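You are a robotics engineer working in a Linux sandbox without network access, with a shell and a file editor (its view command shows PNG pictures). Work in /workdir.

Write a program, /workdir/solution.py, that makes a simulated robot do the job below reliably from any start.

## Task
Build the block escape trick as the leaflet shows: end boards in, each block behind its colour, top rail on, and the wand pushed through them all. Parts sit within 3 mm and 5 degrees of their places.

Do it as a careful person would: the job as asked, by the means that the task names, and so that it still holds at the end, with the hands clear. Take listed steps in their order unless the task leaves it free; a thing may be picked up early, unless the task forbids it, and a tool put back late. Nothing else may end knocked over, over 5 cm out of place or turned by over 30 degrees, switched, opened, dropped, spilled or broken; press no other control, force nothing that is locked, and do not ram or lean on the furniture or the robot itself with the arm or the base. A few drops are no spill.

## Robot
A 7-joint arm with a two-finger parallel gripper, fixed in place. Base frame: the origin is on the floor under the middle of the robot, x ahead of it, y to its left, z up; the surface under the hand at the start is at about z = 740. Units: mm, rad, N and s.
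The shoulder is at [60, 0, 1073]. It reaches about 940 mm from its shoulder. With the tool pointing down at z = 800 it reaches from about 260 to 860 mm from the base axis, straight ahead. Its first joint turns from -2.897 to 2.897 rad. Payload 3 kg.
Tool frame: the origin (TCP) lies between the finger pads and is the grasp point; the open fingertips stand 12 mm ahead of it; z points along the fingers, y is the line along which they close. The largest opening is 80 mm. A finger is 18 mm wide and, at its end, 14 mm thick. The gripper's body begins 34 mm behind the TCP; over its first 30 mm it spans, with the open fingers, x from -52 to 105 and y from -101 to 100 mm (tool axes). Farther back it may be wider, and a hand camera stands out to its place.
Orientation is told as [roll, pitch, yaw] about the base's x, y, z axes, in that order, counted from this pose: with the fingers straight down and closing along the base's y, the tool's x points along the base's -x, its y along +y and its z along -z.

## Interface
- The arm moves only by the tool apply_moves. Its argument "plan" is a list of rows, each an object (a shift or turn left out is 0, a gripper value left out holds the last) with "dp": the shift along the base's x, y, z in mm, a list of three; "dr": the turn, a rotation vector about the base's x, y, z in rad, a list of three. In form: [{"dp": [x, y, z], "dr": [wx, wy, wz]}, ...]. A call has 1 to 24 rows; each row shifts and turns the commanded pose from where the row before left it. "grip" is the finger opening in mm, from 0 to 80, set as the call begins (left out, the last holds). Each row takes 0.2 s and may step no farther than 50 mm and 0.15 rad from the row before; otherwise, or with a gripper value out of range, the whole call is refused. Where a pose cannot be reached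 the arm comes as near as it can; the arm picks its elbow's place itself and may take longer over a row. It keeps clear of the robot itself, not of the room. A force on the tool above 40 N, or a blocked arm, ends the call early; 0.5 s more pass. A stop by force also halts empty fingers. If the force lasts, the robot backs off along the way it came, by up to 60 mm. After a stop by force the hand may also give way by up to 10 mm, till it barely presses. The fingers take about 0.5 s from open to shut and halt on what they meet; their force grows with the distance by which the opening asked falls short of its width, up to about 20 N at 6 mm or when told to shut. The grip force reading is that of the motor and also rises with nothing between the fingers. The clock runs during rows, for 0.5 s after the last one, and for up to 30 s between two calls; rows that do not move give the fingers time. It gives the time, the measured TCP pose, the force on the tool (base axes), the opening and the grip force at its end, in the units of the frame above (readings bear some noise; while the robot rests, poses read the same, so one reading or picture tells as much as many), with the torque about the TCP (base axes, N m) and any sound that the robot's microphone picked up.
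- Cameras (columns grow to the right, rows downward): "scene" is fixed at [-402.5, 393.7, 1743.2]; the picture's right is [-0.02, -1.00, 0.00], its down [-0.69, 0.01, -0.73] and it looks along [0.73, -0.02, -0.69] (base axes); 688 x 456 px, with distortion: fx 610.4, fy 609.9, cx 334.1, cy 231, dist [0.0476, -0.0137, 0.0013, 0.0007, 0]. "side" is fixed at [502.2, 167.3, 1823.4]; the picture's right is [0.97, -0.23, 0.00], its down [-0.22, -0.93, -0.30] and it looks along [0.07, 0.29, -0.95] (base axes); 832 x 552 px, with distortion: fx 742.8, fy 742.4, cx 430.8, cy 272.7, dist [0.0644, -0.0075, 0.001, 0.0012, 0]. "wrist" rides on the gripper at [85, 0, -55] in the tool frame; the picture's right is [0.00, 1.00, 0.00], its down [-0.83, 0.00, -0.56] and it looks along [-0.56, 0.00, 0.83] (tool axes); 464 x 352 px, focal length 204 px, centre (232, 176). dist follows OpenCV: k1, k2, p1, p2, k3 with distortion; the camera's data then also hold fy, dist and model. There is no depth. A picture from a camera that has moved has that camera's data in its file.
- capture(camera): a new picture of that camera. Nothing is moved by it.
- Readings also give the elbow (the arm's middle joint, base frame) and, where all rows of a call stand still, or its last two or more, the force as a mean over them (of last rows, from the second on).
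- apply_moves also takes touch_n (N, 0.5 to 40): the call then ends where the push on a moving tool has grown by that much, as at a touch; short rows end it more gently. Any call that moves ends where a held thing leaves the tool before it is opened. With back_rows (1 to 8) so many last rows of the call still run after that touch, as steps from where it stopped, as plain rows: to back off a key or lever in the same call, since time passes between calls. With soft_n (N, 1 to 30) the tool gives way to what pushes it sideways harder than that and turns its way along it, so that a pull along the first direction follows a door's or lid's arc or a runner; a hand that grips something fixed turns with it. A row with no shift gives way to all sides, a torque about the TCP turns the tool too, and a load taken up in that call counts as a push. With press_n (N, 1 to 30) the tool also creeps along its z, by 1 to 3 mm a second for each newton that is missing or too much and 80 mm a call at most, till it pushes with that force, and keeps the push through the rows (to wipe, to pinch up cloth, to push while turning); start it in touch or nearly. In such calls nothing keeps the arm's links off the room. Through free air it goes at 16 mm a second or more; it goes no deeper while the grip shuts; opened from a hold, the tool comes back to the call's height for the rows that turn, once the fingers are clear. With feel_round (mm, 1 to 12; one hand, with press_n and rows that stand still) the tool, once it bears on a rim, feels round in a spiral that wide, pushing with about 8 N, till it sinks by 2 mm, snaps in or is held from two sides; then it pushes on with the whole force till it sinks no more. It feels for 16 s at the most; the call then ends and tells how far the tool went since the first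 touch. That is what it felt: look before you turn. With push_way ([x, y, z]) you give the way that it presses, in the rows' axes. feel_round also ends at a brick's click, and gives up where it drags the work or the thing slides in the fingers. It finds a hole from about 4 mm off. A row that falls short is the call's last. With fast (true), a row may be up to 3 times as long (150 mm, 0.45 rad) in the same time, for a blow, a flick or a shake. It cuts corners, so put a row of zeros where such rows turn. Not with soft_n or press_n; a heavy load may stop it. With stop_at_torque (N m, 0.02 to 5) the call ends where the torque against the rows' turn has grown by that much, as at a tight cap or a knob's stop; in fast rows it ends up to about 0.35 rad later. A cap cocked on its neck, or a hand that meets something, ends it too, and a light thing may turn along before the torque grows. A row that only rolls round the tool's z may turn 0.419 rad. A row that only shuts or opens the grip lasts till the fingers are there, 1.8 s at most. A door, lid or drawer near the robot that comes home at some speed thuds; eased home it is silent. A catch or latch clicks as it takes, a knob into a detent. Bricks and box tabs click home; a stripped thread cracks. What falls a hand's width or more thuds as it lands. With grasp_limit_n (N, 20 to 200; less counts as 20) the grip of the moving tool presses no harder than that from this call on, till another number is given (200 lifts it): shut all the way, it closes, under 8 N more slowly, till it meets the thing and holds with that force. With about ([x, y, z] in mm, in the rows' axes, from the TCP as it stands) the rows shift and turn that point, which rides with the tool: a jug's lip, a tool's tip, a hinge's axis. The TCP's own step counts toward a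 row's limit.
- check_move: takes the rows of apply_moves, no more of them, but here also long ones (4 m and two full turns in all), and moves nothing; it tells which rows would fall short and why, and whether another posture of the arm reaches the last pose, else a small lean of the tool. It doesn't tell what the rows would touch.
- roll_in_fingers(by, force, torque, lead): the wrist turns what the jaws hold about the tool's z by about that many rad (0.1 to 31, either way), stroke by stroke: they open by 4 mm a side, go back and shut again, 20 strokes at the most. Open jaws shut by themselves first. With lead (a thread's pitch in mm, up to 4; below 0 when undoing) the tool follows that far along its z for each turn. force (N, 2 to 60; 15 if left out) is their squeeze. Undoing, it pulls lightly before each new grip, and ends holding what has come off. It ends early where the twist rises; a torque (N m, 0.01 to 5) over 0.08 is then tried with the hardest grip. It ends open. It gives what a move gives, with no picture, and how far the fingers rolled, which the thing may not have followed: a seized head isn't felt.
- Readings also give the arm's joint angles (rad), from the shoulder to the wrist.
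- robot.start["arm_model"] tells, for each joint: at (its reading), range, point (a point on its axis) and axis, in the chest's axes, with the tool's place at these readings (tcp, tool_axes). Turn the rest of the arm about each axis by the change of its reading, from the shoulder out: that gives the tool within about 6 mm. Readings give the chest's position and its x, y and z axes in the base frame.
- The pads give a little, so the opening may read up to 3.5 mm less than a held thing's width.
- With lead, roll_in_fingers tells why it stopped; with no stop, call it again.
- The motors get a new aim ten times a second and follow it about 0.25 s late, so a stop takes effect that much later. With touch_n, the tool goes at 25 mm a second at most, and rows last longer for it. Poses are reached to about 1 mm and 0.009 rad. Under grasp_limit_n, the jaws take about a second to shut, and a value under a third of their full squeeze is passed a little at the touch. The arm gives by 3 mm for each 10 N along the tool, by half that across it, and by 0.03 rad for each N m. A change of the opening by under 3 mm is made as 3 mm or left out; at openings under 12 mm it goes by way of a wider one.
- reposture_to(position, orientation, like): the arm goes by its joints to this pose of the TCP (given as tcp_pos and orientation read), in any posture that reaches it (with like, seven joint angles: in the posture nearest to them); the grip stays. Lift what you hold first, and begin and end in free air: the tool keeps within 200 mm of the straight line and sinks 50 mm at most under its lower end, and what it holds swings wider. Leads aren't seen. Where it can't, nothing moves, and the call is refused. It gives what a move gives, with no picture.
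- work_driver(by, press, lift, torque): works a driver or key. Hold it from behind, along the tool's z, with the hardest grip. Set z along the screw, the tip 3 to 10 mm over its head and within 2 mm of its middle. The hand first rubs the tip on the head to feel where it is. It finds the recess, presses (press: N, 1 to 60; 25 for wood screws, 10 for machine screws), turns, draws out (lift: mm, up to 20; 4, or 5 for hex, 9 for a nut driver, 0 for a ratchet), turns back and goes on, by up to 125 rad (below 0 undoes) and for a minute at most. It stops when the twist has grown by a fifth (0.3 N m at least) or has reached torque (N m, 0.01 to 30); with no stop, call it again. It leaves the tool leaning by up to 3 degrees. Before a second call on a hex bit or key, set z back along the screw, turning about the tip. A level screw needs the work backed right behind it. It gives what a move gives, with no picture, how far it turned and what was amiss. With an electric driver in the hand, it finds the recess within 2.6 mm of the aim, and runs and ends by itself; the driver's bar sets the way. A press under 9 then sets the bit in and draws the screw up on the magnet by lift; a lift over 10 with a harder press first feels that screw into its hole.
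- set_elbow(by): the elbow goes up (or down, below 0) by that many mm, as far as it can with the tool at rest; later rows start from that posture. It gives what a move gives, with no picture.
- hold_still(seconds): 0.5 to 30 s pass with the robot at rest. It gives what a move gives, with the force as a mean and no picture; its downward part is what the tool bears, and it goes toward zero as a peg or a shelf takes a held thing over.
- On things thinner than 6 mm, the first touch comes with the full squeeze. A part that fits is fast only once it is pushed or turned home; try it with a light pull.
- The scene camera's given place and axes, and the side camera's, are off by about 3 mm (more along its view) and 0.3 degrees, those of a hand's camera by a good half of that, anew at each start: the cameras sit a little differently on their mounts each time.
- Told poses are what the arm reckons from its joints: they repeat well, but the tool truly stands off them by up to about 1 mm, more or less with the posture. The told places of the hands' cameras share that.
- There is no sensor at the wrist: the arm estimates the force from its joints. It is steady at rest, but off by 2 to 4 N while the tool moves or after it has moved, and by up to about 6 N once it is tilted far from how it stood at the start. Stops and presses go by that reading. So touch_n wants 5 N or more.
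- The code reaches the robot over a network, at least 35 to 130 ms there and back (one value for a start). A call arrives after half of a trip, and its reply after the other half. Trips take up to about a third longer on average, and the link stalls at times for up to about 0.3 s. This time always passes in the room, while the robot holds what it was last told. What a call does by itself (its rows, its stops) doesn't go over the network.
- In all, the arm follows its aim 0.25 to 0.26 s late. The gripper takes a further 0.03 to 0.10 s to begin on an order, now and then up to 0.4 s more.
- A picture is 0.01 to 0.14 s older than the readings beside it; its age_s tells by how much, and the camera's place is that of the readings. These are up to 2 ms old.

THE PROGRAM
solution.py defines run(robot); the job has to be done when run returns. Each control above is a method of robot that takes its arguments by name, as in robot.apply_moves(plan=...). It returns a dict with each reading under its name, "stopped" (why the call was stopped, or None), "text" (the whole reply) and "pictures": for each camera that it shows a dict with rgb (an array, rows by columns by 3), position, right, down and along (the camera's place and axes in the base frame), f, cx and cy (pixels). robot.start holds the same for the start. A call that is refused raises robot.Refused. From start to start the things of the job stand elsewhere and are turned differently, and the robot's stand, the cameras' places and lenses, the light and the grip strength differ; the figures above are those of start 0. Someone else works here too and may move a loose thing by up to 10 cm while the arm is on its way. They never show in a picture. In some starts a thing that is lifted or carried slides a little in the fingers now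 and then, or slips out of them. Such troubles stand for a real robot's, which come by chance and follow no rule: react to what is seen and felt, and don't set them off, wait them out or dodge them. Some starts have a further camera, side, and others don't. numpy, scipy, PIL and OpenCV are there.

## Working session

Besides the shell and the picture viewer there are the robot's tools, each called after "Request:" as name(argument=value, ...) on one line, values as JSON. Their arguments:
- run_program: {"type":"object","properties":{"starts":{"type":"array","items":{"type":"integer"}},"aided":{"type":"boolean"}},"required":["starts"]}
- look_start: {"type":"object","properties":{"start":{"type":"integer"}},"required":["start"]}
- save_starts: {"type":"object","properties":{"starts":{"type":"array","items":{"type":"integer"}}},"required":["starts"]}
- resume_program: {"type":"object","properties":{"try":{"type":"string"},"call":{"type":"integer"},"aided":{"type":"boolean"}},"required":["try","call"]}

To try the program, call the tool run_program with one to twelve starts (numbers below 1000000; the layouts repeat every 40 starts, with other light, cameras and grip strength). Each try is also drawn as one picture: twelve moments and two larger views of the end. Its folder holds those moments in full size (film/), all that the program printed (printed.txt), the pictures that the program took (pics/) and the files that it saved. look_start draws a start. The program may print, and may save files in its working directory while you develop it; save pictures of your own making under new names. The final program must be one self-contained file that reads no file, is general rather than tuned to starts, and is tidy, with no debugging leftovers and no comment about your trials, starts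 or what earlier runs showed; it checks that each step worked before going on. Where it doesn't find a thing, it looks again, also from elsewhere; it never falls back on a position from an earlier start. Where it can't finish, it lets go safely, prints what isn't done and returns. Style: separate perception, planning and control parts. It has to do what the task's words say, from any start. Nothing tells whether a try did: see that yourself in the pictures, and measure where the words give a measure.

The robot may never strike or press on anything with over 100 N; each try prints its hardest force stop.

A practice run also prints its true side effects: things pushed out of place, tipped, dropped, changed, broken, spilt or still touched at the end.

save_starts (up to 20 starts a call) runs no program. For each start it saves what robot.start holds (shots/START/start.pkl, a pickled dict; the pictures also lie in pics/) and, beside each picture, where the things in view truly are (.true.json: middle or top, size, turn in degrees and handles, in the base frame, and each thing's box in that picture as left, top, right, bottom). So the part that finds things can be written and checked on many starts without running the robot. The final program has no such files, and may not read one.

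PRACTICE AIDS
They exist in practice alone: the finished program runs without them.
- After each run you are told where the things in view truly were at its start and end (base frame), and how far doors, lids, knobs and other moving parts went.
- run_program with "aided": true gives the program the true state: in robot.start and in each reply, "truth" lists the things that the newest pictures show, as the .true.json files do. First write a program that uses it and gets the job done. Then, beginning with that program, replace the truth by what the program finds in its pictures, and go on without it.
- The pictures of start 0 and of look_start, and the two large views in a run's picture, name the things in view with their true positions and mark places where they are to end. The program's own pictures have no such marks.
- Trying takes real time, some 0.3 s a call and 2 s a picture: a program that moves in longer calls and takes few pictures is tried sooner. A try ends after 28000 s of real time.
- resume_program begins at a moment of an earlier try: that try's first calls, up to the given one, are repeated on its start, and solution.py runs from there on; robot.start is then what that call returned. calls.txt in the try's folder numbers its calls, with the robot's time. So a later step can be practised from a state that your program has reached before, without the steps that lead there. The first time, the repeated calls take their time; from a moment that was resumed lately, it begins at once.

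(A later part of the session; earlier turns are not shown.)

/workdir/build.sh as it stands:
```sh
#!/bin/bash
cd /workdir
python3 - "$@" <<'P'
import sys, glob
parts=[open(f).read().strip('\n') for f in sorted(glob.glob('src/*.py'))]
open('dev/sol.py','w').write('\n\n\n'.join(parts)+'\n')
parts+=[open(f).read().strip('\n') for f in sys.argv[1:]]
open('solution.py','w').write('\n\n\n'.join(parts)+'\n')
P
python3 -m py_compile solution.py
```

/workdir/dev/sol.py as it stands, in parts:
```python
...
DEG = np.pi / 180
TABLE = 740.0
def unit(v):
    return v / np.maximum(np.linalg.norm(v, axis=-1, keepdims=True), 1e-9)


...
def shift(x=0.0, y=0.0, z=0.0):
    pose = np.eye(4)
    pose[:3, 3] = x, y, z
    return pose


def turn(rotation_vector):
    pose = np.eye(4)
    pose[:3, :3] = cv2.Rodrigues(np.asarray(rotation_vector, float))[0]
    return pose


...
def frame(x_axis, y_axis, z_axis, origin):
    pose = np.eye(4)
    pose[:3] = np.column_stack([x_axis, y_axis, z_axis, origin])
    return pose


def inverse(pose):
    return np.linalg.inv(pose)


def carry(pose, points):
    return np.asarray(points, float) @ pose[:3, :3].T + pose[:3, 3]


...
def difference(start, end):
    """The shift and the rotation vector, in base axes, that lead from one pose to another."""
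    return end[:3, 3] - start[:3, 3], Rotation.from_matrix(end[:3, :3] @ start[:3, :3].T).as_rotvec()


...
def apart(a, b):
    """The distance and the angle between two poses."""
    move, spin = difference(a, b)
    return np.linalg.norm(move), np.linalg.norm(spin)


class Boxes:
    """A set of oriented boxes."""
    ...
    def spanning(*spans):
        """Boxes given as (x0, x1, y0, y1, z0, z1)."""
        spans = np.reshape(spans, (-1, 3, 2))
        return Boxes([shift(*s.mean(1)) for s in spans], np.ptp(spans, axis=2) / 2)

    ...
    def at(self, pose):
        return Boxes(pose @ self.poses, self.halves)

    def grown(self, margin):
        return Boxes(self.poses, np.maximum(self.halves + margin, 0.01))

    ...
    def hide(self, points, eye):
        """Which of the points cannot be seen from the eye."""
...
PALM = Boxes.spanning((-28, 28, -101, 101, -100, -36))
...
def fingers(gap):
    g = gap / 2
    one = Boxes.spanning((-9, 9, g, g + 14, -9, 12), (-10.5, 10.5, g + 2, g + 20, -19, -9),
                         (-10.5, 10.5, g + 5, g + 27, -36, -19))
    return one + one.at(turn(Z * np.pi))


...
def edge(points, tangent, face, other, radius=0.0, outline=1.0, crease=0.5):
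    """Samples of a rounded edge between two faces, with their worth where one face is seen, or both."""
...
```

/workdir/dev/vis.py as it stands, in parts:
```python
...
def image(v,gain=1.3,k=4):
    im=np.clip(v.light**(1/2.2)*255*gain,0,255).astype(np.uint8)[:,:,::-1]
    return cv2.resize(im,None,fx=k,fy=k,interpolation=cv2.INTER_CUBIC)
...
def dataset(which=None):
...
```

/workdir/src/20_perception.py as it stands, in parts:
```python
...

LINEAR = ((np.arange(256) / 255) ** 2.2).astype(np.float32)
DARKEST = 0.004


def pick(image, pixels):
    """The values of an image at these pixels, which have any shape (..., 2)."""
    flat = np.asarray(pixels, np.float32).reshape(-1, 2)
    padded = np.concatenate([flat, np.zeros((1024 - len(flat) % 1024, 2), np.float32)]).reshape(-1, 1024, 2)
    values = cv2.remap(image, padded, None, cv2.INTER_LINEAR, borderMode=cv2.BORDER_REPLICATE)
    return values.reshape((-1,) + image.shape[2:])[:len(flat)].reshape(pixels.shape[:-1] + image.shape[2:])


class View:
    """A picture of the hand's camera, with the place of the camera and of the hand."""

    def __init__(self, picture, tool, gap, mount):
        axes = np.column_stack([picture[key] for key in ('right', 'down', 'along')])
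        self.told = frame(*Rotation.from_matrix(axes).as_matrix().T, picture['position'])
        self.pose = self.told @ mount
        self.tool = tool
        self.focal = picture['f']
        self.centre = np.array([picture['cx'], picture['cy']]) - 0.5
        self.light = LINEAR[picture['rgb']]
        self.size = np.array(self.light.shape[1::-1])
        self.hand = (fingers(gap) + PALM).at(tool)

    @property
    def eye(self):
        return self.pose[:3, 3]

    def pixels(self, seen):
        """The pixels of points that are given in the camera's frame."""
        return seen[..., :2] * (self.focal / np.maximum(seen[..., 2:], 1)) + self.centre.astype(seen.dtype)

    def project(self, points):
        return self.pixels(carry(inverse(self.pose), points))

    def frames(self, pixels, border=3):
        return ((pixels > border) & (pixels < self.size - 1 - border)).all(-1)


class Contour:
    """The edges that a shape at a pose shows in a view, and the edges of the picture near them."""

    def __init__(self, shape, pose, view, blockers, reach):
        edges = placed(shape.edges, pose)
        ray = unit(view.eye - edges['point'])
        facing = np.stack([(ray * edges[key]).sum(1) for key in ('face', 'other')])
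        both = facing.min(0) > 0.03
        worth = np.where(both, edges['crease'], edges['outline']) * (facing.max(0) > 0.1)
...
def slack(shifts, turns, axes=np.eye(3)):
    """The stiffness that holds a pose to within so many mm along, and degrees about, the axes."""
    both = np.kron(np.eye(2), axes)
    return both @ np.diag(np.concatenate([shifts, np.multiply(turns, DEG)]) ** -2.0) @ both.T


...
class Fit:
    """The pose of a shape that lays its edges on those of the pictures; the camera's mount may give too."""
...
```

View /workdir/v/m2.png

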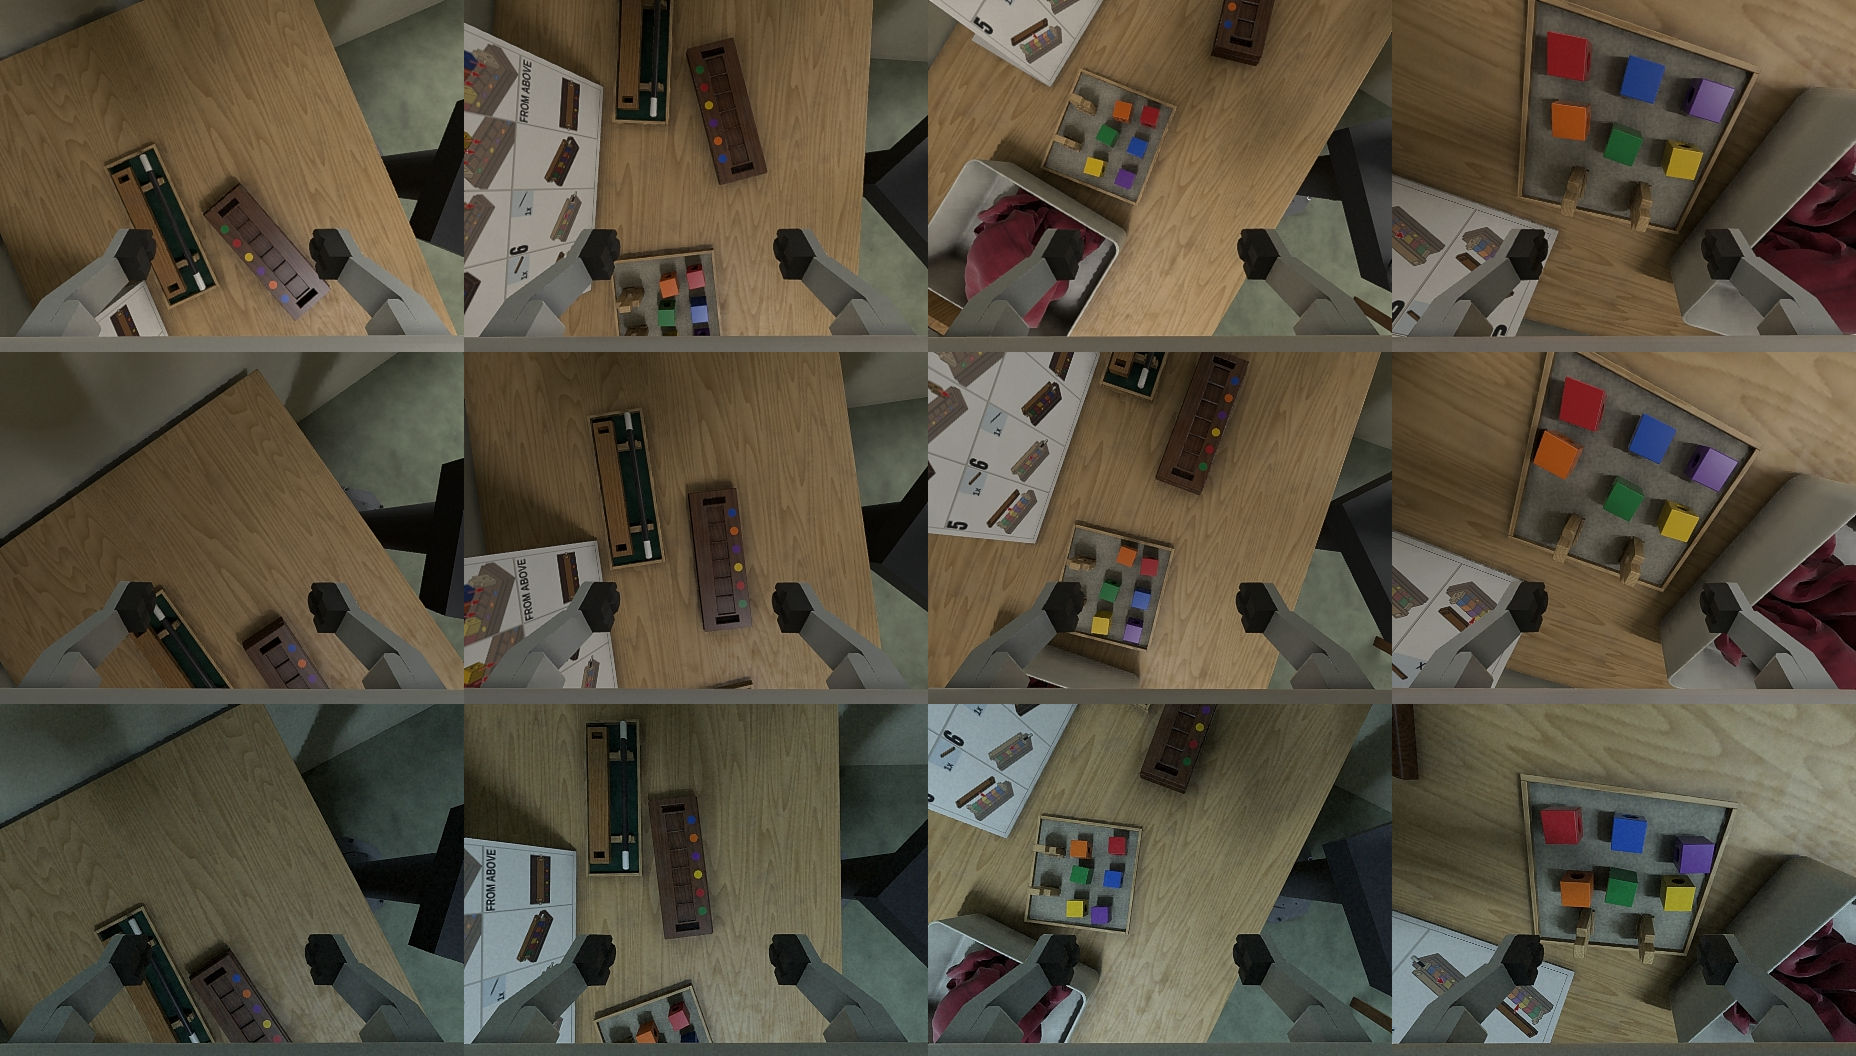

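```bash
cd /workdir && cat > src/15_shapes.py <<'E'
# What a camera sees of a thing is told by samples: points on its edges, and spots of known colour.
# A sample has a worth where just one of its two faces is seen (outline), and one where both are (crease).
SAMPLE = np.dtype([('point', 'f4', 3), ('tangent', 'f4', 3), ('face', 'f4', 3), ('other', 'f4', 3),
                   ('radius', 'f4'), ('outline', 'f4'), ('crease', 'f4')])


def samples(points, tangent, face, other, radius=0.0, outline=1.0, crease=0.5):
    result = np.zeros(len(points), SAMPLE)
    result['point'] = points - radius * (np.asarray(face) + other)
    for key, value in zip(SAMPLE.names[1:], (tangent, face, other, radius, outline, crease)):
        result[key] = value
    return result


def line(start, end, step, *faces, **kind):
    count = max(2, round(np.linalg.norm(end - start) / step))
    shares = (np.arange(count)[:, None] + 0.7) / (count + 0.4)
    return samples(start + shares * (end - start), unit(end - start), *faces, **kind)


def ring(centre, face, radius, count, rounding=0.0):
    """A circle on a face or, with a rounding, the end of a rod."""
    angles = (np.arange(count)[:, None] + 0.5) * 2 * np.pi / count
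    out = np.cos(angles) * Y + np.sin(angles) * np.cross(face, Y)
    return samples(centre + radius * out, np.cross(face, out), face, out if rounding else face, rounding,
                   crease=0.0 if rounding else 1.0)


def rectangle(length, width, x=0.0):
    return np.array([(-1, -1), (1, -1), (1, 1), (-1, 1)]) * (length / 2, width / 2) + (x, 0)


def sides(polygon):
    """The sides of a polygon as (start, end, normal); the normals point out if it runs anticlockwise."""
    corners = np.column_stack([polygon, np.zeros(len(polygon))])
    return [(a, b, np.cross(unit(b - a), Z)) for a, b in zip(corners, np.roll(corners, -1, 0))]


def rim(polygon, z, step, face=Z, **kind):
    return np.concatenate([line(a + Z * z, b + Z * z, step, face, out, **kind) for a, b, out in sides(polygon)])


def border(polygon, z, step, face=Z):
    """A rim that counts only while its face is seen."""
    return np.concatenate([line(a + Z * z, b + Z * z, step, face, face, crease=1.0) for a, b, _ in sides(polygon)])


def prism(polygon, height, step, radius=1.0):
    walls = sides(polygon)
    edges = [rim(polygon, way * height / 2, step, way * Z, radius=radius) for way in (-1, 1)]
    for (_, corner, out), (_, _, next_out) in zip(walls, walls[1:] + walls[:1]):
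        convex = float(np.cross(out, next_out)[2] > 0)
        edges.append(line(corner - Z * height / 2, corner + Z * height / 2, step, out, next_out,
                          radius=radius * convex, outline=convex))
    return np.concatenate(edges)


def spots(xs, ys, zs, face=Z, worth=1.0):
    return samples(np.array(list(itertools.product(xs, ys, zs)), float), 0, face, face, crease=worth)


def halo(edges, distance):
    """Spots just outside the outline, where the thing's own colour speaks against it."""
    points = edges['point'] + distance * (edges['face'] + edges['other'])
    return samples(points, 0, edges['face'], edges['other'], outline=-1.0, crease=0.0)


def placed(group, pose):
    group = group.copy()
    group['point'] = carry(pose, group['point'])
    for key in ('tangent', 'face', 'other'):
        group[key] = group[key] @ pose[:3, :3].T
    return group


class Shape:
    """The boxes that bound a thing, its samples, its symmetries, and the ways it can lie at rest."""

    def __init__(self, solids, edges, colours, flips=(Z,), rests=(0 * Z,)):
        self.solids = solids
        self.edges = np.concatenate(edges)
        self.colours = {name: np.concatenate(groups) for name, groups in colours.items()}
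        self.symmetries = [np.eye(4)] + [turn(axis * np.pi) for axis in flips]
        self.rests = [shift(z=-solids.at(turn(r)).corners()[:, 2].min()) @ turn(r) for r in rests]
        self.radius = np.linalg.norm(solids.corners(), axis=1).max()

    def distance(self, a, b):
        """How far apart two poses of the thing are, in mm and rad, its symmetries aside."""
        return min((apart(a, b @ symmetry) for symmetry in self.symmetries), key=lambda d: d[1])


QUARTER = np.pi / 2
CUBE, BORE = 32.0, 16.0
POCKET_X = (np.arange(6) - 2.5) * 36
SLOT_X, DOT_Y, PLINTH_TOP = 117.5, -33.0, 15.0
BOARD_HOLE_Z, SHOULDER_Z = -4.0, 15.0
WAND_END, WAND_RADIUS, WAND_BAND = 147.0, 6.0, 112.0


def block_shape(colour):
    edges = prism(rectangle(CUBE, CUBE), CUBE, 4)
    faces = [placed(spots((-10, 10), (-10, 10), [CUBE / 2]), turn(r * QUARTER)) for r in (0 * X, X, 2 * X, -X, Y, -Y)]
    shape = Shape(Boxes([shift()], [CUBE / 2] * 3),
                  [edges] + [ring(way * X * CUBE / 2, way * X, BORE / 2, 16) for way in (-1, 1)],
                  {colour: faces + [halo(edges[2::4], 6)]}, flips=(X, Y, Z), rests=(0 * Z, Y * QUARTER))
    shape.symmetries += [symmetry @ turn(X * QUARTER) for symmetry in shape.symmetries]
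    return shape


def board_shape():
    half = [(22, -28.5), (22, SHOULDER_Z), (10, SHOULDER_Z), (10, 28.5)]
    edges = placed(prism(np.array(half + [(-y, z) for y, z in half[::-1]]), 12, 4), frame(Y, Z, X, (0, 0, 0)))
    faces = [spots([0], (-16, 16), [SHOULDER_Z]), spots([0], (-5, 5), [28.5])]
    for way in (-1, 1):
        faces += [spots([6 * way], (-15, 15), (-20, -5, 9), way * X), spots([6 * way], [0], [20], way * X),
                  spots([0], [22 * way], (-18, -4, 9), way * Y)]
    return Shape(Boxes.spanning((-6, 6, -22, 22, -28.5, SHOULDER_Z), (-6, 6, -10, 10, SHOULDER_Z, 28.5)),
                 [edges] + [ring(way * X * 6 + Z * BOARD_HOLE_Z, way * X, BORE / 2, 16) for way in (-1, 1)],
                 {'oak': faces}, rests=(0 * Z, Y * QUARTER, X * QUARTER))


def rail_shape():
    edges = prism(rectangle(268, 38), 12, 7)
    mortises = [border(rectangle(14, 22, x), way * 6, 3, way * Z) for x in (-SLOT_X, SLOT_X) for way in (-1, 1)]
    along = np.linspace(-100, 100, 8)
    faces = [spots(along, (-10, 10), [6 * way], way * Z) for way in (-1, 1)]
    faces += [spots(along, [19 * way], [0], way * Y) for way in (-1, 1)]
    return Shape(Boxes.spanning((-134, 134, -19, 19, -6, 6)), [edges] + mortises,
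                 {'teak': faces + [halo(edges[3::8], 7)]}, flips=(X, Y, Z), rests=(0 * Z, X * QUARTER))


def wand_shape():
    r = WAND_RADIUS
    edges = [line(r * (a + b) - X * (WAND_END - r), r * (a + b) + X * (WAND_END - r), 6, a, b, radius=r, crease=0.0)
             for a in (Y, -Y) for b in (Z, -Z)]
    for way in (-1, 1):
        band = ring(way * X * WAND_BAND, X, r, 16)
        band['face'] = band['other'] = unit(band['point'] * (0, 1, 1))
        edges += [band, ring(way * X * WAND_END, way * X, r, 16, rounding=4.7)]

    def core(xs, ys=(0,), worth=1.0):
        return [spots(xs, ys, [0], way * Z, worth) for way in (-1, 1)]

    tips = (-140, -130, -120, 120, 130, 140)
    return Shape(Boxes.spanning((-WAND_END, WAND_END, -r, r, -r, r)), edges,
                 {'black': core(np.linspace(-100, 100, 16)),
                  'white': core(tips, worth=3.0) + core(tips[1::3], (-16, 16), -2.0)}, flips=(X, Y, Z))


def plinth_shape():
    top = rim(rectangle(274, 94), PLINTH_TOP, 10, radius=1.6)
    edges = [top, rim(rectangle(214.6, 34.6)[::-1], PLINTH_TOP, 9, radius=1.0)]
    edges += [rim(rectangle(14.6, 46.6, x)[::-1], PLINTH_TOP, 5, radius=1.0) for x in (-SLOT_X, SLOT_X)]
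    edges += [ring(np.array([x, DOT_Y, PLINTH_TOP + 0.2]), Z, 7.9, 14) for x in POCKET_X]
    wood = [spots(np.linspace(-125, 125, 8), [33], [PLINTH_TOP]), spots((-122, 122), [-35], [PLINTH_TOP]),
            spots(POCKET_X, [0], [PLINTH_TOP]), halo(top[2::5], 14)]
    return Shape(Boxes.spanning((-140, 140, -50, 50, -15, PLINTH_TOP)), edges,
                 {'walnut': wood, 'vivid': [spots(POCKET_X, [DOT_Y], [PLINTH_TOP], worth=3.0)]}, flips=())


def tray_shape(length, width, felt, *fittings):
    """A shallow tray; its origin is on the table."""
    x, y, wall, height = length / 2, width / 2, 6, 12.5
    solids = Boxes.spanning((-x, x, -y, y, 0, 6), (-x, wall - x, -y, y, 0, height), (x - wall, x, -y, y, 0, height),
                            (-x, x, -y, wall - y, 0, height), (-x, x, y - wall, y, 0, height), *fittings)
    outer = rim(rectangle(length, width), height, 12)
    floor = spots(np.linspace(18 - x, x - 18, 6), np.linspace(15 - y, y - 15, 5), [6])
    return Shape(solids, [outer, border(rectangle(length - 2 * wall, width - 2 * wall), height, 12)],
                 {felt: [floor, halo(outer[1::4], 8)]})


def basket_shape():
    """The washing basket with its load; its origin is on the table."""
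    outer = rim(rectangle(300, 230), 85, 14)
    outer = outer[(np.abs(outer['point'][:, :2]) < (125, 90)).any(1)]
    lip = halo(outer[::2], -5)
    return Shape(Boxes.spanning((-150, 150, -115, 115, 0, 85), (-130, 130, -95, 95, 85, 148)), [outer],
                 {'grey': [samples(lip['point'] + 5 * Z, 0, Z, Z, crease=1.0), halo(outer[1::3], 12)],
                  'red': [spots((-50, 0, 50), (-35, 35), [70])]})


def leaflet_shape():
    """The leaflet on its stand; its origin is on the table, under the middle of its lower edge."""
    sheet = turn(X * 63 * DEG) @ shift(y=148.5)
    outer = rim(rectangle(420, 297), 0, 16)
    paper = [spots(np.linspace(-195, 195, 7), np.linspace(-135, 135, 6), [0]), halo(outer[2::4], 18)]
    return Shape(Boxes.spanning((-210, 210, -148.5, 148.5, -3, 0)).at(sheet) + Boxes.spanning((-210, 210, 70, 193, 0, 135)),
                 [placed(outer, sheet)], {'white': [placed(group, sheet) for group in paper]}, flips=())


BLOCKS = {colour: block_shape(colour) for colour in ('yellow', 'red', 'green', 'blue', 'orange', 'purple')}
BOARD, RAIL, WAND, PLINTH = board_shape(), rail_shape(), wand_shape(), plinth_shape()
BLOCK_TRAY = tray_shape(220, 215, 'grey')
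WAND_TRAY = tray_shape(320, 115, 'baize', (-91, -79, -45, 45, 6, 16), (79, 91, -45, 45, 6, 16))
BASKET, LEAFLET = basket_shape(), leaflet_shape()
E
python3 - <<'P'
s=open('/workdir/src/20_perception.py').read()
a=s.index('LINEAR ='); b=s.index('class Contour')
s=s[:a]+'''LINEAR = ((np.arange(256) / 255) ** 2.2).astype(np.float32)
DARKEST = 0.004
OAK = np.array([1.48, 1.0, 0.49], np.float32)

# Colour in white light; how far glare may fade it; its spread; its least and greatest log brightness.
PALETTE = {
    'yellow': ((4.0, 2.8, 0.1), 0.6, 0.04, -3, 9),
    'red': ((2.5, 0.12, 0.15), 0.4, 0.05, -4, 9),
    'green': ((0.12, 1.1, 0.3), 0.55, 0.05, -2.2, 9),
    'blue': ((0.1, 0.5, 3.0), 0.4, 0.06, -3.5, 9),
    'orange': ((3.3, 0.75, 0.06), 0.7, 0.04, -3, 9),
    'purple': ((0.7, 0.25, 1.7), 0.4, 0.05, -3.5, 9),
    'oak': ((1.6, 1.0, 0.42), 0.7, 0.035, -2.5, 9),
    'teak': ((0.8, 0.39, 0.12), 0.9, 0.03, -2.5, 0.7),
    'walnut': ((0.5, 0.23, 0.13), 0.2, 0.035, -3.5, -0.5),
    'baize': ((0.015, 0.06, 0.04), 0.3, 0.05, -9, -1.4),
    'black': ((1.0, 1.0, 1.0), 1.0, 0.05, -9, -1.3),
    'grey': ((1.2, 1.1, 0.9), 0.0, 0.03, -1.8, 9),
    'white': ((1.1, 1.05, 0.95), 0.0, 0.035, -0.3, 9),
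}


def pick(image, pixels, outside=cv2.BORDER_REPLICATE):
    """The values of an image at these pixels, which have any shape (..., 2)."""
    flat = np.asarray(pixels, np.float32).reshape(-1, 2)
    padded = np.concatenate([flat, np.zeros((1024 - len(flat) % 1024, 2), np.float32)]).reshape(-1, 1024, 2)
    values = cv2.remap(image, padded, None, cv2.INTER_LINEAR, borderMode=outside)
    return values.reshape((-1,) + image.shape[2:])[:len(flat)].reshape(pixels.shape[:-1] + image.shape[2:])


def blurred(image, sigma):
    return cv2.GaussianBlur(image, (0, 0), sigma)


def chroma(light):
    """Hue and saturation as a point of a plane that has white at its origin."""
    roots = np.sqrt(np.asarray(light, np.float32))
    return roots / roots.sum(-1, keepdims=True) @ np.array([[0.866, 0.5], [-0.866, 0.5], [0, -1]], np.float32)


def colour_cast(views):
    """The colour of the light, from the table, which is the commonest warm colour in the pictures."""
    light = np.concatenate([view.light[20:220:3, 100:360:3].reshape(-1, 3) for view in views]) + 0.1 * DARKEST
    warmth = np.log(light[:, 1] / light[:, 2])
    table = light[warmth > np.percentile(warmth, 85) - 0.3]
    return np.median(table / table[:, 1:2], axis=0) / OAK


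class View:
    """A picture of the hand's camera, with the places of the camera and of the hand."""

    def __init__(self, picture, tool, gap, mount, cast=1.0):
        axes = np.column_stack([picture[key] for key in ('right', 'down', 'along')])
        self.told = frame(*Rotation.from_matrix(axes).as_matrix().T, picture['position'])
        self.pose = self.told @ mount
        self.tool, self.cast = tool, cast
        self.focal = picture['f']
        self.centre = np.array([picture['cx'], picture['cy']]) - 0.5
        self.light = LINEAR[picture['rgb']]
        self.size = np.array(self.light.shape[1::-1])
        self.hand = (fingers(gap) + PALM).at(tool)
        self.free = self.beside_hand()
        self.level = np.median(self.light[self.free > 0].mean(1))
        self.maps = {}

    @property
    def eye(self):
        return self.pose[:3, 3]

    def pixels(self, seen):
        """The pixels of points that are given in the camera's frame."""
        return seen[..., :2] * (self.focal / np.maximum(seen[..., 2:], 1)) + self.centre.astype(seen.dtype)

    def project(self, points):
        return self.pixels(carry(inverse(self.pose), points))

    def frames(self, pixels, margin=3):
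        return ((pixels > margin) & (pixels < self.size - 1 - margin)).all(-1)

    def beside_hand(self):
        free = np.ones(self.light.shape[:2], np.float32)
        for corners in self.project(self.hand.grown(1.0).corners()).reshape(-1, 8, 2):
            cv2.fillConvexPoly(free, cv2.convexHull(np.round(corners).astype(np.int32)), 0)
        return free

    def likeness(self, colour):
        """How well each pixel has that colour, from 0 to 1."""
        if colour == 'vivid':
            return np.max([self.likeness(name) for name in BLOCKS], axis=0)
        if colour not in self.maps:
            if 'chroma' not in self.maps:
                light = blurred(self.light, 0.8) / np.float32(self.cast * self.level) + 0.01
                self.maps['chroma'] = chroma(light), np.log(light.mean(2))
            hue, brightness = self.maps['chroma']
            light, fade, spread, low, high = PALETTE[colour]
            own = chroma(light)
            miss = hue - np.clip(hue @ own / (own @ own + 1e-9), fade, 1.1)[..., None] * own
            beyond = brightness - np.clip(brightness, low, high)
            self.maps[colour] = np.exp(-0.5 * ((miss ** 2).sum(2) / spread ** 2 + (beyond / 0.3) ** 2))
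        return self.maps[colour]

    def evidence(self, colour, sigma):
        """A blurred map of a colour or, without one, of the edges' doubled angle; then whether it is in sight."""
        sigma = 2 ** (round(2 * np.log2(np.clip(sigma, 0.7, 16))) / 2)
        if (colour, sigma) not in self.maps:
            if colour:
                layers = [blurred(self.likeness(colour), sigma)]
            else:
                smooth = np.log(blurred(self.light, sigma) + DARKEST)
                dx, dy = (cv2.Sobel(smooth, -1, k, 1 - k, scale=(sigma + 0.5) / 8) for k in (1, 0))
                xx, xy, yy = (dx * dx).sum(2), (dx * dy).sum(2), (dy * dy).sum(2)
                layers = [layer / (xx + yy + 0.15 ** 2) for layer in (yy - xx, -2 * xy)]
            self.maps[colour, sigma] = np.dstack(layers + [np.ones_like(self.free)]) * self.free[..., None]
        return self.maps[colour, sigma]


def worth_of(group, eyes):
    """The worth of the samples as seen from these eyes, which are given in the same frame."""
    a, b = ((eyes @ group[key].T > (group['point'] * group[key]).sum(1)) for key in ('face', 'other'))
    return (a & b) * group['crease'] + (a ^ b) * group['outline']


def rate(shape, poses, views, blur, thin=1, blockers=Boxes()):
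    """For each pose: how much the pictures speak for the shape there, and the worth of the samples in sight."""
    gain, sight = np.zeros((2, len(poses)))
    for view in views:
        seen = (inverse(view.pose) @ poses).astype(np.float32)
        depth = seen[:, 2, 3]
        margin = -shape.radius * view.focal / np.maximum(depth, 1)[:, None]
        chosen = np.nonzero((depth > 0) & view.frames(view.pixels(seen[:, :3, 3]), margin))[0]
        for part in np.array_split(chosen, len(chosen) // 4000 + 1) if len(chosen) else ():
            axes, centres = seen[part, :3, :3], seen[part, None, :3, 3]
            eyes = -(centres @ axes)[:, 0]
            sigma = blur * view.focal / max(np.median(depth[chosen]), 60)
            for colour, group in [(None, shape.edges[::thin]), *shape.colours.items()]:
                points = group['point'] @ axes.transpose(0, 2, 1) + centres
                worth = worth_of(group, eyes) * ~blockers.hide(carry(poses[0], group['point']), view.eye)
                if colour:
                    found = pick(view.evidence(colour, 0.7 * sigma), view.pixels(points), cv2.BORDER_CONSTANT)
                    value = found[..., 0] - 0.3 * (worth > 0) * found[..., 1]
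                    worth = worth * 0.5 * len(shape.edges) / sum(map(len, shape.colours.values()))
                else:
                    run = group['tangent'] @ axes.transpose(0, 2, 1)
                    u, v = (run[..., k] * points[..., 2] - points[..., k] * run[..., 2] for k in (0, 1))
                    size = u * u + v * v + 1e-6
                    out = group['radius'][:, None] * unit(group['face'] + group['other']) @ axes.transpose(0, 2, 1)
                    found = pick(view.evidence(None, sigma), view.pixels(points + out), cv2.BORDER_CONSTANT)
                    value = ((u * u - v * v) * found[..., 0] + 2 * u * v * found[..., 1]) / size - 0.2 * found[..., 2]
                    worth = worth * thin
                gain[part] += (worth * value).sum(1)
                sight[part] += (np.maximum(worth, 0) * found[..., -1]).sum(1)
    return gain, sight


def spun(poses, moves, angles, axis=Z):
    """Each pose with each pair of a shift and a turn about its own origin, as an array (poses, pairs, 4, 4)."""
    result = np.repeat(poses[:, None], len(moves), axis=1)
    result[..., :3, :3] = Rotation.from_rotvec(np.outer(angles, axis)).as_matrix() @ result[..., :3, :3]
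    result[..., :3, 3] += moves
    return result


def resting_poses(shape, places, step, rests):
    """Ways for the shape to lie on the table at these places, turned in steps that move its corners by about step."""
    poses = []
    for rest in rests:
        halves = shape.distance(rest, turn(Z * np.pi) @ rest)[1] < 0.1
        period = np.pi if halves else 2 * np.pi
        angles = np.linspace(0, period, int(period * max(shape.radius / step, 3)) + 1, endpoint=False)
        moves = np.column_stack([places, np.full(len(places), TABLE)])
        poses.append(spun(spun(rest[None], np.zeros((len(angles), 3)), angles)[0], moves, np.zeros(len(moves))))
    return np.concatenate([p.reshape(-1, 4, 4) for p in poses])


def disc(centre, radius, step):
    grid = np.mgrid[-radius:radius + 0.1:step, -radius:radius + 0.1:step].reshape(2, -1).T
    return grid[np.linalg.norm(grid, axis=1) <= radius + 0.1] + centre[:2]


def search(shape, poses, step, views, count=24):
    """The best few of these coarse poses, each improved by ever finer steps; the best comes first."""
    gain, _ = rate(shape, poses, views, 0.5 * step, thin=1 + len(shape.edges) // 50)
    best = []
    extent = shape.solids.corners()[[0, 3, 5, 6]]
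    marks = poses[:, None, :3, 3] + extent @ poses[:, :3, :3].transpose(0, 2, 1)
    order = np.argsort(-gain)[:3000]
    while len(order) and len(best) < count:
        best.append(poses[order[0]])
        order = order[np.abs(marks[order] - marks[order[0]]).max((1, 2)) > 2 * step]
    best = np.array(best)
    moves = np.array(list(itertools.product((0, -1, 1), repeat=3)), float)
    while step > 0.7:
        step *= 0.6
        tried = spun(best, moves * (step, step, 0), moves[:, 2] * step / shape.radius)
        gain = rate(shape, tried.reshape(-1, 4, 4), views, 0.5 * step, thin=2)[0].reshape(len(best), -1)
        order = np.argsort(-gain.max(1))[:max(4, 2 * len(best) // 3)]
        best = tried[order, gain.argmax(1)[order]]
    return best


'''+s[b:]
open('/workdir/src/20_perception.py','w').write(s)
P
./build.sh dev/collect.py; cd dev; cat > t5.py <<'E'
from vis import *
def truth(T,n):
    P=T[n].copy()
    if 'tray' in n or 'basket' in n or 'leaflet' in n: P[2,3]=TABLE
    if 'leaflet' in n: P=P@shift(y=-96.5)
    return P
for s,vs,T in dataset():
    sv=[v for t,v in vs if t=='survey']; cast=colour_cast(sv)
    for t,v in vs: v.cast=cast
    print(s,cast)
    for n,sh,step in (('weighted plinth',PLINTH,16),('block tray',BLOCK_TRAY,24),('wand tray',WAND_TRAY,20),('washing basket',BASKET,30),('block escape leaflet',LEAFLET,40)):
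        t=time.time()
        pl=disc(np.zeros(2),1050,step); az=np.arctan2(pl[:,1],pl[:,0]); pl=pl[(np.hypot(*pl.T)>400)&(az>-50*DEG)&(az<110*DEG)]
        ps=resting_poses(sh,pl,step*1.5,sh.rests[:1]); b=search(sh,ps,step,sv); g,w=rate(sh,b,sv,1)
        P=truth(T,n); d=[sh.distance(P,x) for x in b]; wrong=[k for k in range(len(b)) if d[k][0]>25 or d[k][1]>.3]
        print('   %-22s %6d %.1fs err %.1f %.1f  gain %.0f mean %.2f'%(n,len(ps),time.time()-t,d[0][0],d[0][1]/DEG,g[0],g[0]/w[0]),'next %.0f %.2f'%(g[wrong[0]],g[wrong[0]]/w[wrong[0]]) if wrong else '', '<<<<' if 0 in wrong else '',difference(P,b[0])[0]@P[:3,:3] if 'leaf' in n else '')
    if s>=43: break
E
python3 t5.py
```

```text
40 [1.04 1.   0.92]
   weighted plinth        205680 2.9s err 3.1 0.3  gain 449 mean 0.54 next 304 0.36  
   block tray              31962 0.5s err 3.9 0.1  gain 188 mean 0.57 next 162 0.48  
   wand tray               59058 0.9s err 2.6 0.3  gain 93 mean 0.41 next 28 0.12  
   washing basket          23456 0.5s err 4.6 0.2  gain 55 mean 0.64 next 21 0.30  
   block escape leaflet    32097 0.8s err 567.0 179.7  gain 53 mean 0.39 next 53 0.39 <<<< [ 109.08 -556.41    1.36]
41 [0.98 1.   0.86]
   weighted plinth        205680 2.7s err 37.7 0.2  gain 293 mean 0.35 next 293 0.35 <<<< 
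   block tray              31962 0.5s err 2.4 0.1  gain 198 mean 0.53 next 154 0.41  
   wand tray               59058 0.8s err 0.9 0.1  gain 140 mean 0.46 next 72 0.25  
   washing basket          23456 0.4s err 2.7 0.3  gain 53 mean 0.63 next 25 0.34  
   block escape leaflet    32097 0.8s err 2.3 0.3  gain 66 mean 0.68 next 22 0.17  [-1.8  -0.16  1.36]
42 [0.99 1.   0.83]
   weighted plinth        205680 2.2s err 1.5 0.3  gain 471 mean 0.60 next 294 0.38  
   block tray              31962 0.4s err 0.9 0.2  gain 188 mean 0.53 next 160 0.46  
   wand tray               59058 0.7s err 1.9 0.3  gain 141 mean 0.47 next 82 0.19  
   washing basket          23456 0.4s err 4.8 0.9  gain 42 mean 0.62 next 23 0.37  
   block escape leaflet    32097 0.7s err 1.6 0.1  gain 71 mean 0.68 next 37 0.43  [0.72 0.37 1.36]
43 [1.22 1.   0.77]
   weighted plinth        205680 2.4s err 1.6 0.4  gain 417 mean 0.52 next 270 0.36  
   block tray              31962 0.4s err 1.8 0.1  gain 198 mean 0.54 next 177 0.47  
   wand tray               59058 0.7s err 0.5 0.2  gain 120 mean 0.48 next 65 0.26  
   washing basket          23456 0.4s err 2.1 0.0  gain 59 mean 0.67   
   block escape leaflet    32097 0.7s err 1.6 0.1  gain 45 mean 0.61 next 39 0.48  [0.31 0.7  1.36]
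```

```bash
cd /workdir && python3 - <<'P'
s=open('/workdir/src/20_perception.py').read()
s=s.replace("count=24","count=60").replace("        step *= 0.6\n","        step *= 0.7\n")
open('/workdir/src/20_perception.py','w').write(s)
s=open('dev/t5.py').read()
s=s.replace("b=search(","ps=ps[(unit(ps[:,:2,3])*ps[:,:2,1]).sum(1)>0.5] if 'leaf' in n else ps; b=search(").replace("    if s>=43: break\n","")
s=s.replace("print(s,cast)","print(s,cast,end=' ')").replace("print('   %-22s %6d %.1fs err %.1f %.1f  gain %.0f mean %.2f'%(n,len(ps),time.time()-t,","print('| %s %.0f %.1f g%.0f %.2f'%(n[:7],").replace("'next %.0f %.2f'","'n%.0f %.2f'").replace(",difference(P,b[0])[0]@P[:3,:3] if 'leaf' in n else '')",",end='\\n' if 'leaf' in n else '')")
open('dev/t5.py','w').write(s)
P
./build.sh dev/collect.py; cd dev; python3 t5.py
```

```text
40 [1.04 1.   0.92] | weighte 3 0.4 g447 0.54 n303 0.36 | block t 4 0.2 g187 0.56 n162 0.48 | wand tr 3 0.3 g93 0.41  | washing 4 0.3 g55 0.64 n33 0.38 | block e 3 1.0 g42 0.68 n32 0.28 
41 [0.98 1.   0.86] | weighte 2 0.3 g458 0.55 n293 0.35 | block t 2 0.1 g198 0.53 n157 0.42 | wand tr 1 0.2 g141 0.46  | washing 3 0.6 g54 0.64  | block e 2 0.3 g66 0.68 n37 0.44 
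42 [0.99 1.   0.83] | weighte 1 0.3 g468 0.59 n293 0.37 | block t 1 0.2 g187 0.53 n160 0.46 | wand tr 2 0.0 g141 0.47  | washing 4 1.2 g43 0.63  | block e 2 0.0 g71 0.68 n39 0.42 
43 [1.22 1.   0.77] | weighte 2 0.5 g417 0.52 n271 0.36 | block t 2 0.2 g197 0.54 n176 0.47 | wand tr 0 0.2 g120 0.48  | washing 2 0.0 g59 0.68  | block e 2 0.0 g46 0.61 n20 0.13 
44 [1.02 1.   0.98] | weighte 3 0.6 g410 0.47 n232 0.26 | block t 3 0.3 g165 0.47  | wand tr 3 0.3 g117 0.46  | washing 5 0.1 g54 0.63  | block e 2 0.2 g51 0.66  
46 [1.09 1.   0.85] | weighte 1 0.7 g438 0.54 n261 0.31 | block t 0 0.5 g172 0.55 n136 0.45 | wand tr 2 0.4 g132 0.47  | washing 1 1.3 g46 0.60  | block e 2 0.1 g52 0.68  
47 [1.16 1.   0.78] | weighte 2 0.3 g460 0.57 n315 0.39 | block t 0 0.4 g174 0.50 n139 0.40 | wand tr 1 0.0 g135 0.48  | washing 2 1.7 g42 0.61  | block e 3 0.4 g58 0.64 n24 0.13 
48 [1.11 1.   0.7 ] | weighte 3 0.5 g398 0.48 n260 0.30 | block t 3 0.2 g186 0.49 n153 0.40 | wand tr 1 0.2 g125 0.48 n62 0.21 | washing 3 0.2 g52 0.57  | block e 4 0.1 g60 0.60 n33 0.21 
49 [1.05 1.   0.87] | weighte 1 0.5 g445 0.55 n304 0.37 | block t 1 0.4 g143 0.48 n122 0.41 | wand tr 1 0.3 g142 0.50 n61 0.14 | washing 3 0.1 g30 0.63  | block e 4 0.3 g54 0.69 n28 0.34 
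51 [0.76 1.   1.07] | weighte 3 0.7 g404 0.54 n266 0.36 | block t 3 0.2 g147 0.50 n139 0.47 | wand tr 3 0.2 g123 0.48  | washing 28 1.1 g29 0.55 n29 0.55 <<<<| block e 5 0.2 g45 0.69 n22 0.35 
54 [0.99 1.   0.83] | weighte 3 0.1 g355 0.49 n207 0.29 | block t 4 1.4 g145 0.37 n112 0.29 | wand tr 3 0.4 g100 0.35  | washing 1 0.1 g57 0.65  | block e 1 0.3 g66 0.68 n18 0.18 
62 [1.1  1.   0.84] | weighte 2 0.2 g458 0.60 n300 0.39 | block t 2 0.3 g173 0.54  | wand tr 4 0.0 g97 0.42  | washing 5 0.2 g52 0.62  | block e 3 0.3 g48 0.70  
```

```bash
cd /workdir && python3 - <<'P'
s=open('/workdir/src/20_perception.py').read()
a=s.index('def search('); b=s.index('class Contour')
s=s[:a]+'''class Ground:
    """The height of the table, or of what stands on it, at each place."""
    CELL, EXTENT = 2.0, 1200.0

    def __init__(self, boxes=Boxes()):
        self.heights = np.full([int(2 * self.EXTENT / self.CELL)] * 2, TABLE, np.float32)
        for corners in sorted(boxes.corners().reshape(-1, 8, 3), key=lambda c: c[:, 2].max()):
            cv2.fillConvexPoly(self.heights, cv2.convexHull(self.cells(corners)), corners[:, 2].max())

    def cells(self, points):
        return np.clip(np.round((points[..., :2] + self.EXTENT) / self.CELL), 0, len(self.heights) - 1).astype(np.int32)

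    def settle(self, shape, poses):
        """The poses, raised or lowered till the shape lies on the ground; long things bridge the gaps."""
        reach = max(shape.solids.halves[0, 0] - 20, 0)
        cells = self.cells(poses[..., None, :3, 3] + np.arange(-reach, reach + 1, 9)[:, None] * poses[..., None, :3, 0])
        below = (poses[..., 2, :3] @ shape.solids.corners().T).min(-1)
        poses[..., 2, 3] = self.heights[cells[..., 1], cells[..., 0]].max(-1) - below
        return poses


def search(shape, poses, step, views, count=60, ground=None, axes=np.eye(3), blockers=Boxes()):
    """The best few of these poses, each improved by ever finer steps in the plane of the first two axes."""
    gain, _ = rate(shape, poses, views, 0.5 * step, 1 + len(shape.edges) // 70, blockers)
    order, best = np.argsort(-gain)[:3000], []
    while len(order) and len(best) < count:
        best.append(poses[order[0]])
        change = poses[order] - best[-1]
        unlike = np.abs(change[:, :3, 3]).max(1) + shape.radius * np.abs(change[:, :3, :3]).max((1, 2))
        order = order[unlike > 2 * step]
    best = np.array(best)
    moves = np.array(list(itertools.product((0, -1, 1), repeat=3)), float)
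    while step > 0.7:
        step *= 0.7
        tried = spun(best, step * moves[:, :2] @ axes[:, :2].T, step * moves[:, 2] / shape.radius, axes[:, 2])
        if ground:
            ground.settle(shape, tried)
        gain = rate(shape, tried.reshape(-1, 4, 4), views, 0.5 * step, 2, blockers)[0].reshape(len(best), -1)
        order = np.argsort(-gain.max(1))[:max(4, 2 * len(best) // 3)]
        best = tried[order, gain.argmax(1)[order]]
    return best


'''+s[b:]
open('/workdir/src/20_perception.py','w').write(s)
P
./build.sh dev/collect.py; cd dev; cat >> vis.py <<'E'
def truth(T,n):
    P=T[n].copy()
    if 'tray' in n or 'basket' in n or 'leaflet' in n: P[2,3]=TABLE
    if 'leaflet' in n: P=P@shift(y=-96.5)
    return P
SH={'weighted plinth':PLINTH,'block tray':BLOCK_TRAY,'wand tray':WAND_TRAY,'washing basket':BASKET,'block escape leaflet':LEAFLET,'end board0':BOARD,'end board1':BOARD,'top rail':RAIL,'black wand':WAND,**{c+' block':s for c,s in BLOCKS.items()}}
def solids(T,names):
    b=Boxes()
    for n in names: b=b+SH[n].solids.at(truth(T,n))
    return b
E
cat > t6.py <<'E'
from vis import *
for s,vs,T in dataset():
    sv=[v for t,v in vs if t=='survey']; cast=colour_cast(sv)
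    for t,v in vs: v.cast=cast
    f=Fit(PLINTH,T['weighted plinth'],[v for t,v in vs],slack((2,2,1),(.2,.2,2)),blur=4,mount=slack([2]*3,[.2]*3))
    print(s,end=' '); t0=time.time()
    V=dict(vs)
    known=list(SH)[:5]
    for n in list(SH)[5:]:
        sh=SH[n]; long=sh.radius>100
        use=sv if long else [V['green block'],V['end board']]
        G=Ground(solids(T,known))
        step=8 if 'block' in n else 6 if 'board' in n else 8
        ps=G.settle(sh,resting_poses(sh,disc(T['wand tray' if long else 'block tray'][:3,3],130,step),step*1.3,sh.rests))
        b=search(sh,ps,step,use,ground=G); g,w=rate(sh,b,use,1); o=np.argsort(-g); b,g,w=b[o],g[o],w[o]
        if 'board' in n: n=min(('end board0','end board1'),key=lambda m:apart(T[m],b[0])[0]+1000*(m in known))
        P=T[n]; d=sh.distance(P,b[0]); known.append(n)
        # best with the thing masked out
        far=ps[np.linalg.norm(ps[:,:2,3]-P[:2,3],axis=1)>45]
        if 'board' in n: far=far[np.min([np.linalg.norm(far[:,:2,3]-T[m][:2,3],axis=1) for m in ('end board0','end board1')],0)>35]
        b2=search(sh,far,step,use,ground=G); g2,w2=rate(sh,b2,use,1); k=g2.argmax()
        print('|%s %.0f,%.0f %.2f/%.2f'%(n[:3],d[0],d[1]/DEG,g[0]/w[0],g2[k]/w2[k]),'<<' if d[0]>5 or d[1]>.1 else '',end='')
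    print(' %.0fs'%(time.time()-t0))
E
python3 t6.py
```

```text
40 |end 1,0 0.40/0.25 |end 1,2 0.34/0.25 |top 1,0 0.62/0.34 |bla 1,0 0.56/0.20 |yel 1,2 0.54/0.46 |red 1,89 0.63/0.41 <<|gre 1,1 0.53/0.38 |blu 91,3 0.38/0.40 <<|ora 0,3 0.49/0.42 |pur 1,89 0.57/0.23 << 11s
41 |end 3,1 0.46/0.18 |end 2,2 0.38/0.21 |top 2,0 0.62/0.31 |bla 2,0 0.42/0.14 |yel 2,1 0.52/0.38 |red 131,6 0.38/0.38 <<|gre 92,5 0.38/0.38 <<|blu 80,7 0.41/0.41 <<|ora 147,90 0.38/0.38 <<|pur 1,1 0.51/0.40  11s
42 |end 2,0 0.46/0.24 |end 2,0 0.41/0.24 |top 2,0 0.61/0.25 |bla 1,0 0.49/0.12 |yel 1,3 0.58/0.47 |red 105,31 0.47/0.47 <<|gre 0,89 0.57/0.45 <<|blu 106,90 0.45/0.45 <<|ora 1,1 0.54/0.39 |pur 1,89 0.50/0.28 << 12s
43 |end 1,1 0.43/0.25 |end 1,0 0.39/0.21 |top 1,0 0.59/0.29 |bla 1,0 0.44/0.11 |yel 1,0 0.50/0.46 |red 65,84 0.48/0.48 <<|gre 1,90 0.57/0.46 <<|blu 93,0 0.46/0.46 <<|ora 1,1 0.58/0.40 |pur 1,2 0.51/0.20  11s
44 |end 2,1 0.36/0.19 |end 1,1 0.35/0.19 |top 1,0 0.59/0.24 |bla 2,0 0.52/0.21 |yel 1,0 0.51/0.41 |red 64,85 0.43/0.43 <<|gre 2,89 0.49/0.41 <<|blu 1,0 0.52/0.42 |ora 1,1 0.50/0.40 |pur 1,88 0.54/0.31 << 12s
46 |end 2,3 0.39/0.22 |end 87,91 0.28/0.21 <<|top 1,0 0.60/0.23 |bla 1,0 0.52/0.20 |yel 1,3 0.55/0.51 |red 1,1 0.64/0.40 |gre 1,4 0.55/0.38 |blu 1,90 0.68/0.38 <<|ora 1,1 0.48/0.40 |pur 1,1 0.52/0.15  13s
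47 |end 1,0 0.44/0.26 |end 1,0 0.38/0.26 |top 1,0 0.59/0.21 |bla 2,0 0.46/0.13 |yel 1,89 0.54/0.50 <<|red 91,12 0.50/0.50 <<|gre 1,1 0.61/0.41 |blu 111,4 0.41/0.41 <<|ora 0,0 0.54/0.38 |pur 0,90 0.45/0.20 << 11s
48 |end 2,0 0.46/0.21 |end 3,1 0.43/0.19 |top 2,0 0.56/0.21 |bla 1,0 0.36/0.10 |yel 2,1 0.55/0.39 |red 91,11 0.39/0.39 <<|gre 1,0 0.48/0.41 |blu 98,2 0.41/0.41 <<|ora 1,0 0.50/0.50 |pur 2,88 0.62/0.33 << 11s
49 |end 2,0 0.39/0.25 |end 2,1 0.43/0.25 |top 1,1 0.61/0.19 |bla 0,0 0.51/0.21 |yel 0,2 0.57/0.56 |red 1,0 0.62/0.56 |gre 0,1 0.51/0.56 |blu 1,90 0.67/0.43 <<|ora 1,1 0.51/0.44 |pur 1,1 0.55/0.28  12s
51 |end 3,11 0.36/0.37 <<|end 178,81 0.37/0.37 <<|top 2,0 0.58/0.42 |bla 3,0 0.39/0.13 |yel 1,1 0.52/0.49 |red 1,1 0.53/0.49 |gre 0,0 0.53/0.49 |blu 1,1 0.57/0.39 |ora 1,1 0.50/0.33 |pur 0,1 0.46/0.21  12s
54 |end 2,0 0.42/0.25 |end 1,2 0.40/0.25 |top 3,0 0.62/0.44 |bla 1,0 0.44/0.16 |yel 1,3 0.54/0.38 |red 92,10 0.38/0.38 <<|gre 1,0 0.49/0.38 |blu 1,1 0.68/0.38 |ora 0,1 0.49/0.44 |pur 1,87 0.58/0.38 << 13s
62 |end 3,1 0.32/0.21 |end 3,2 0.36/0.18 |top 1,0 0.58/0.26 |bla 3,0 0.46/0.12 |yel 2,1 0.53/0.49 |red 2,0 0.63/0.43 |gre 2,1 0.55/0.41 |blu 92,2 0.41/0.41 <<|ora 2,0 0.54/0.38 |pur 1,1 0.48/0.20  12s
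```

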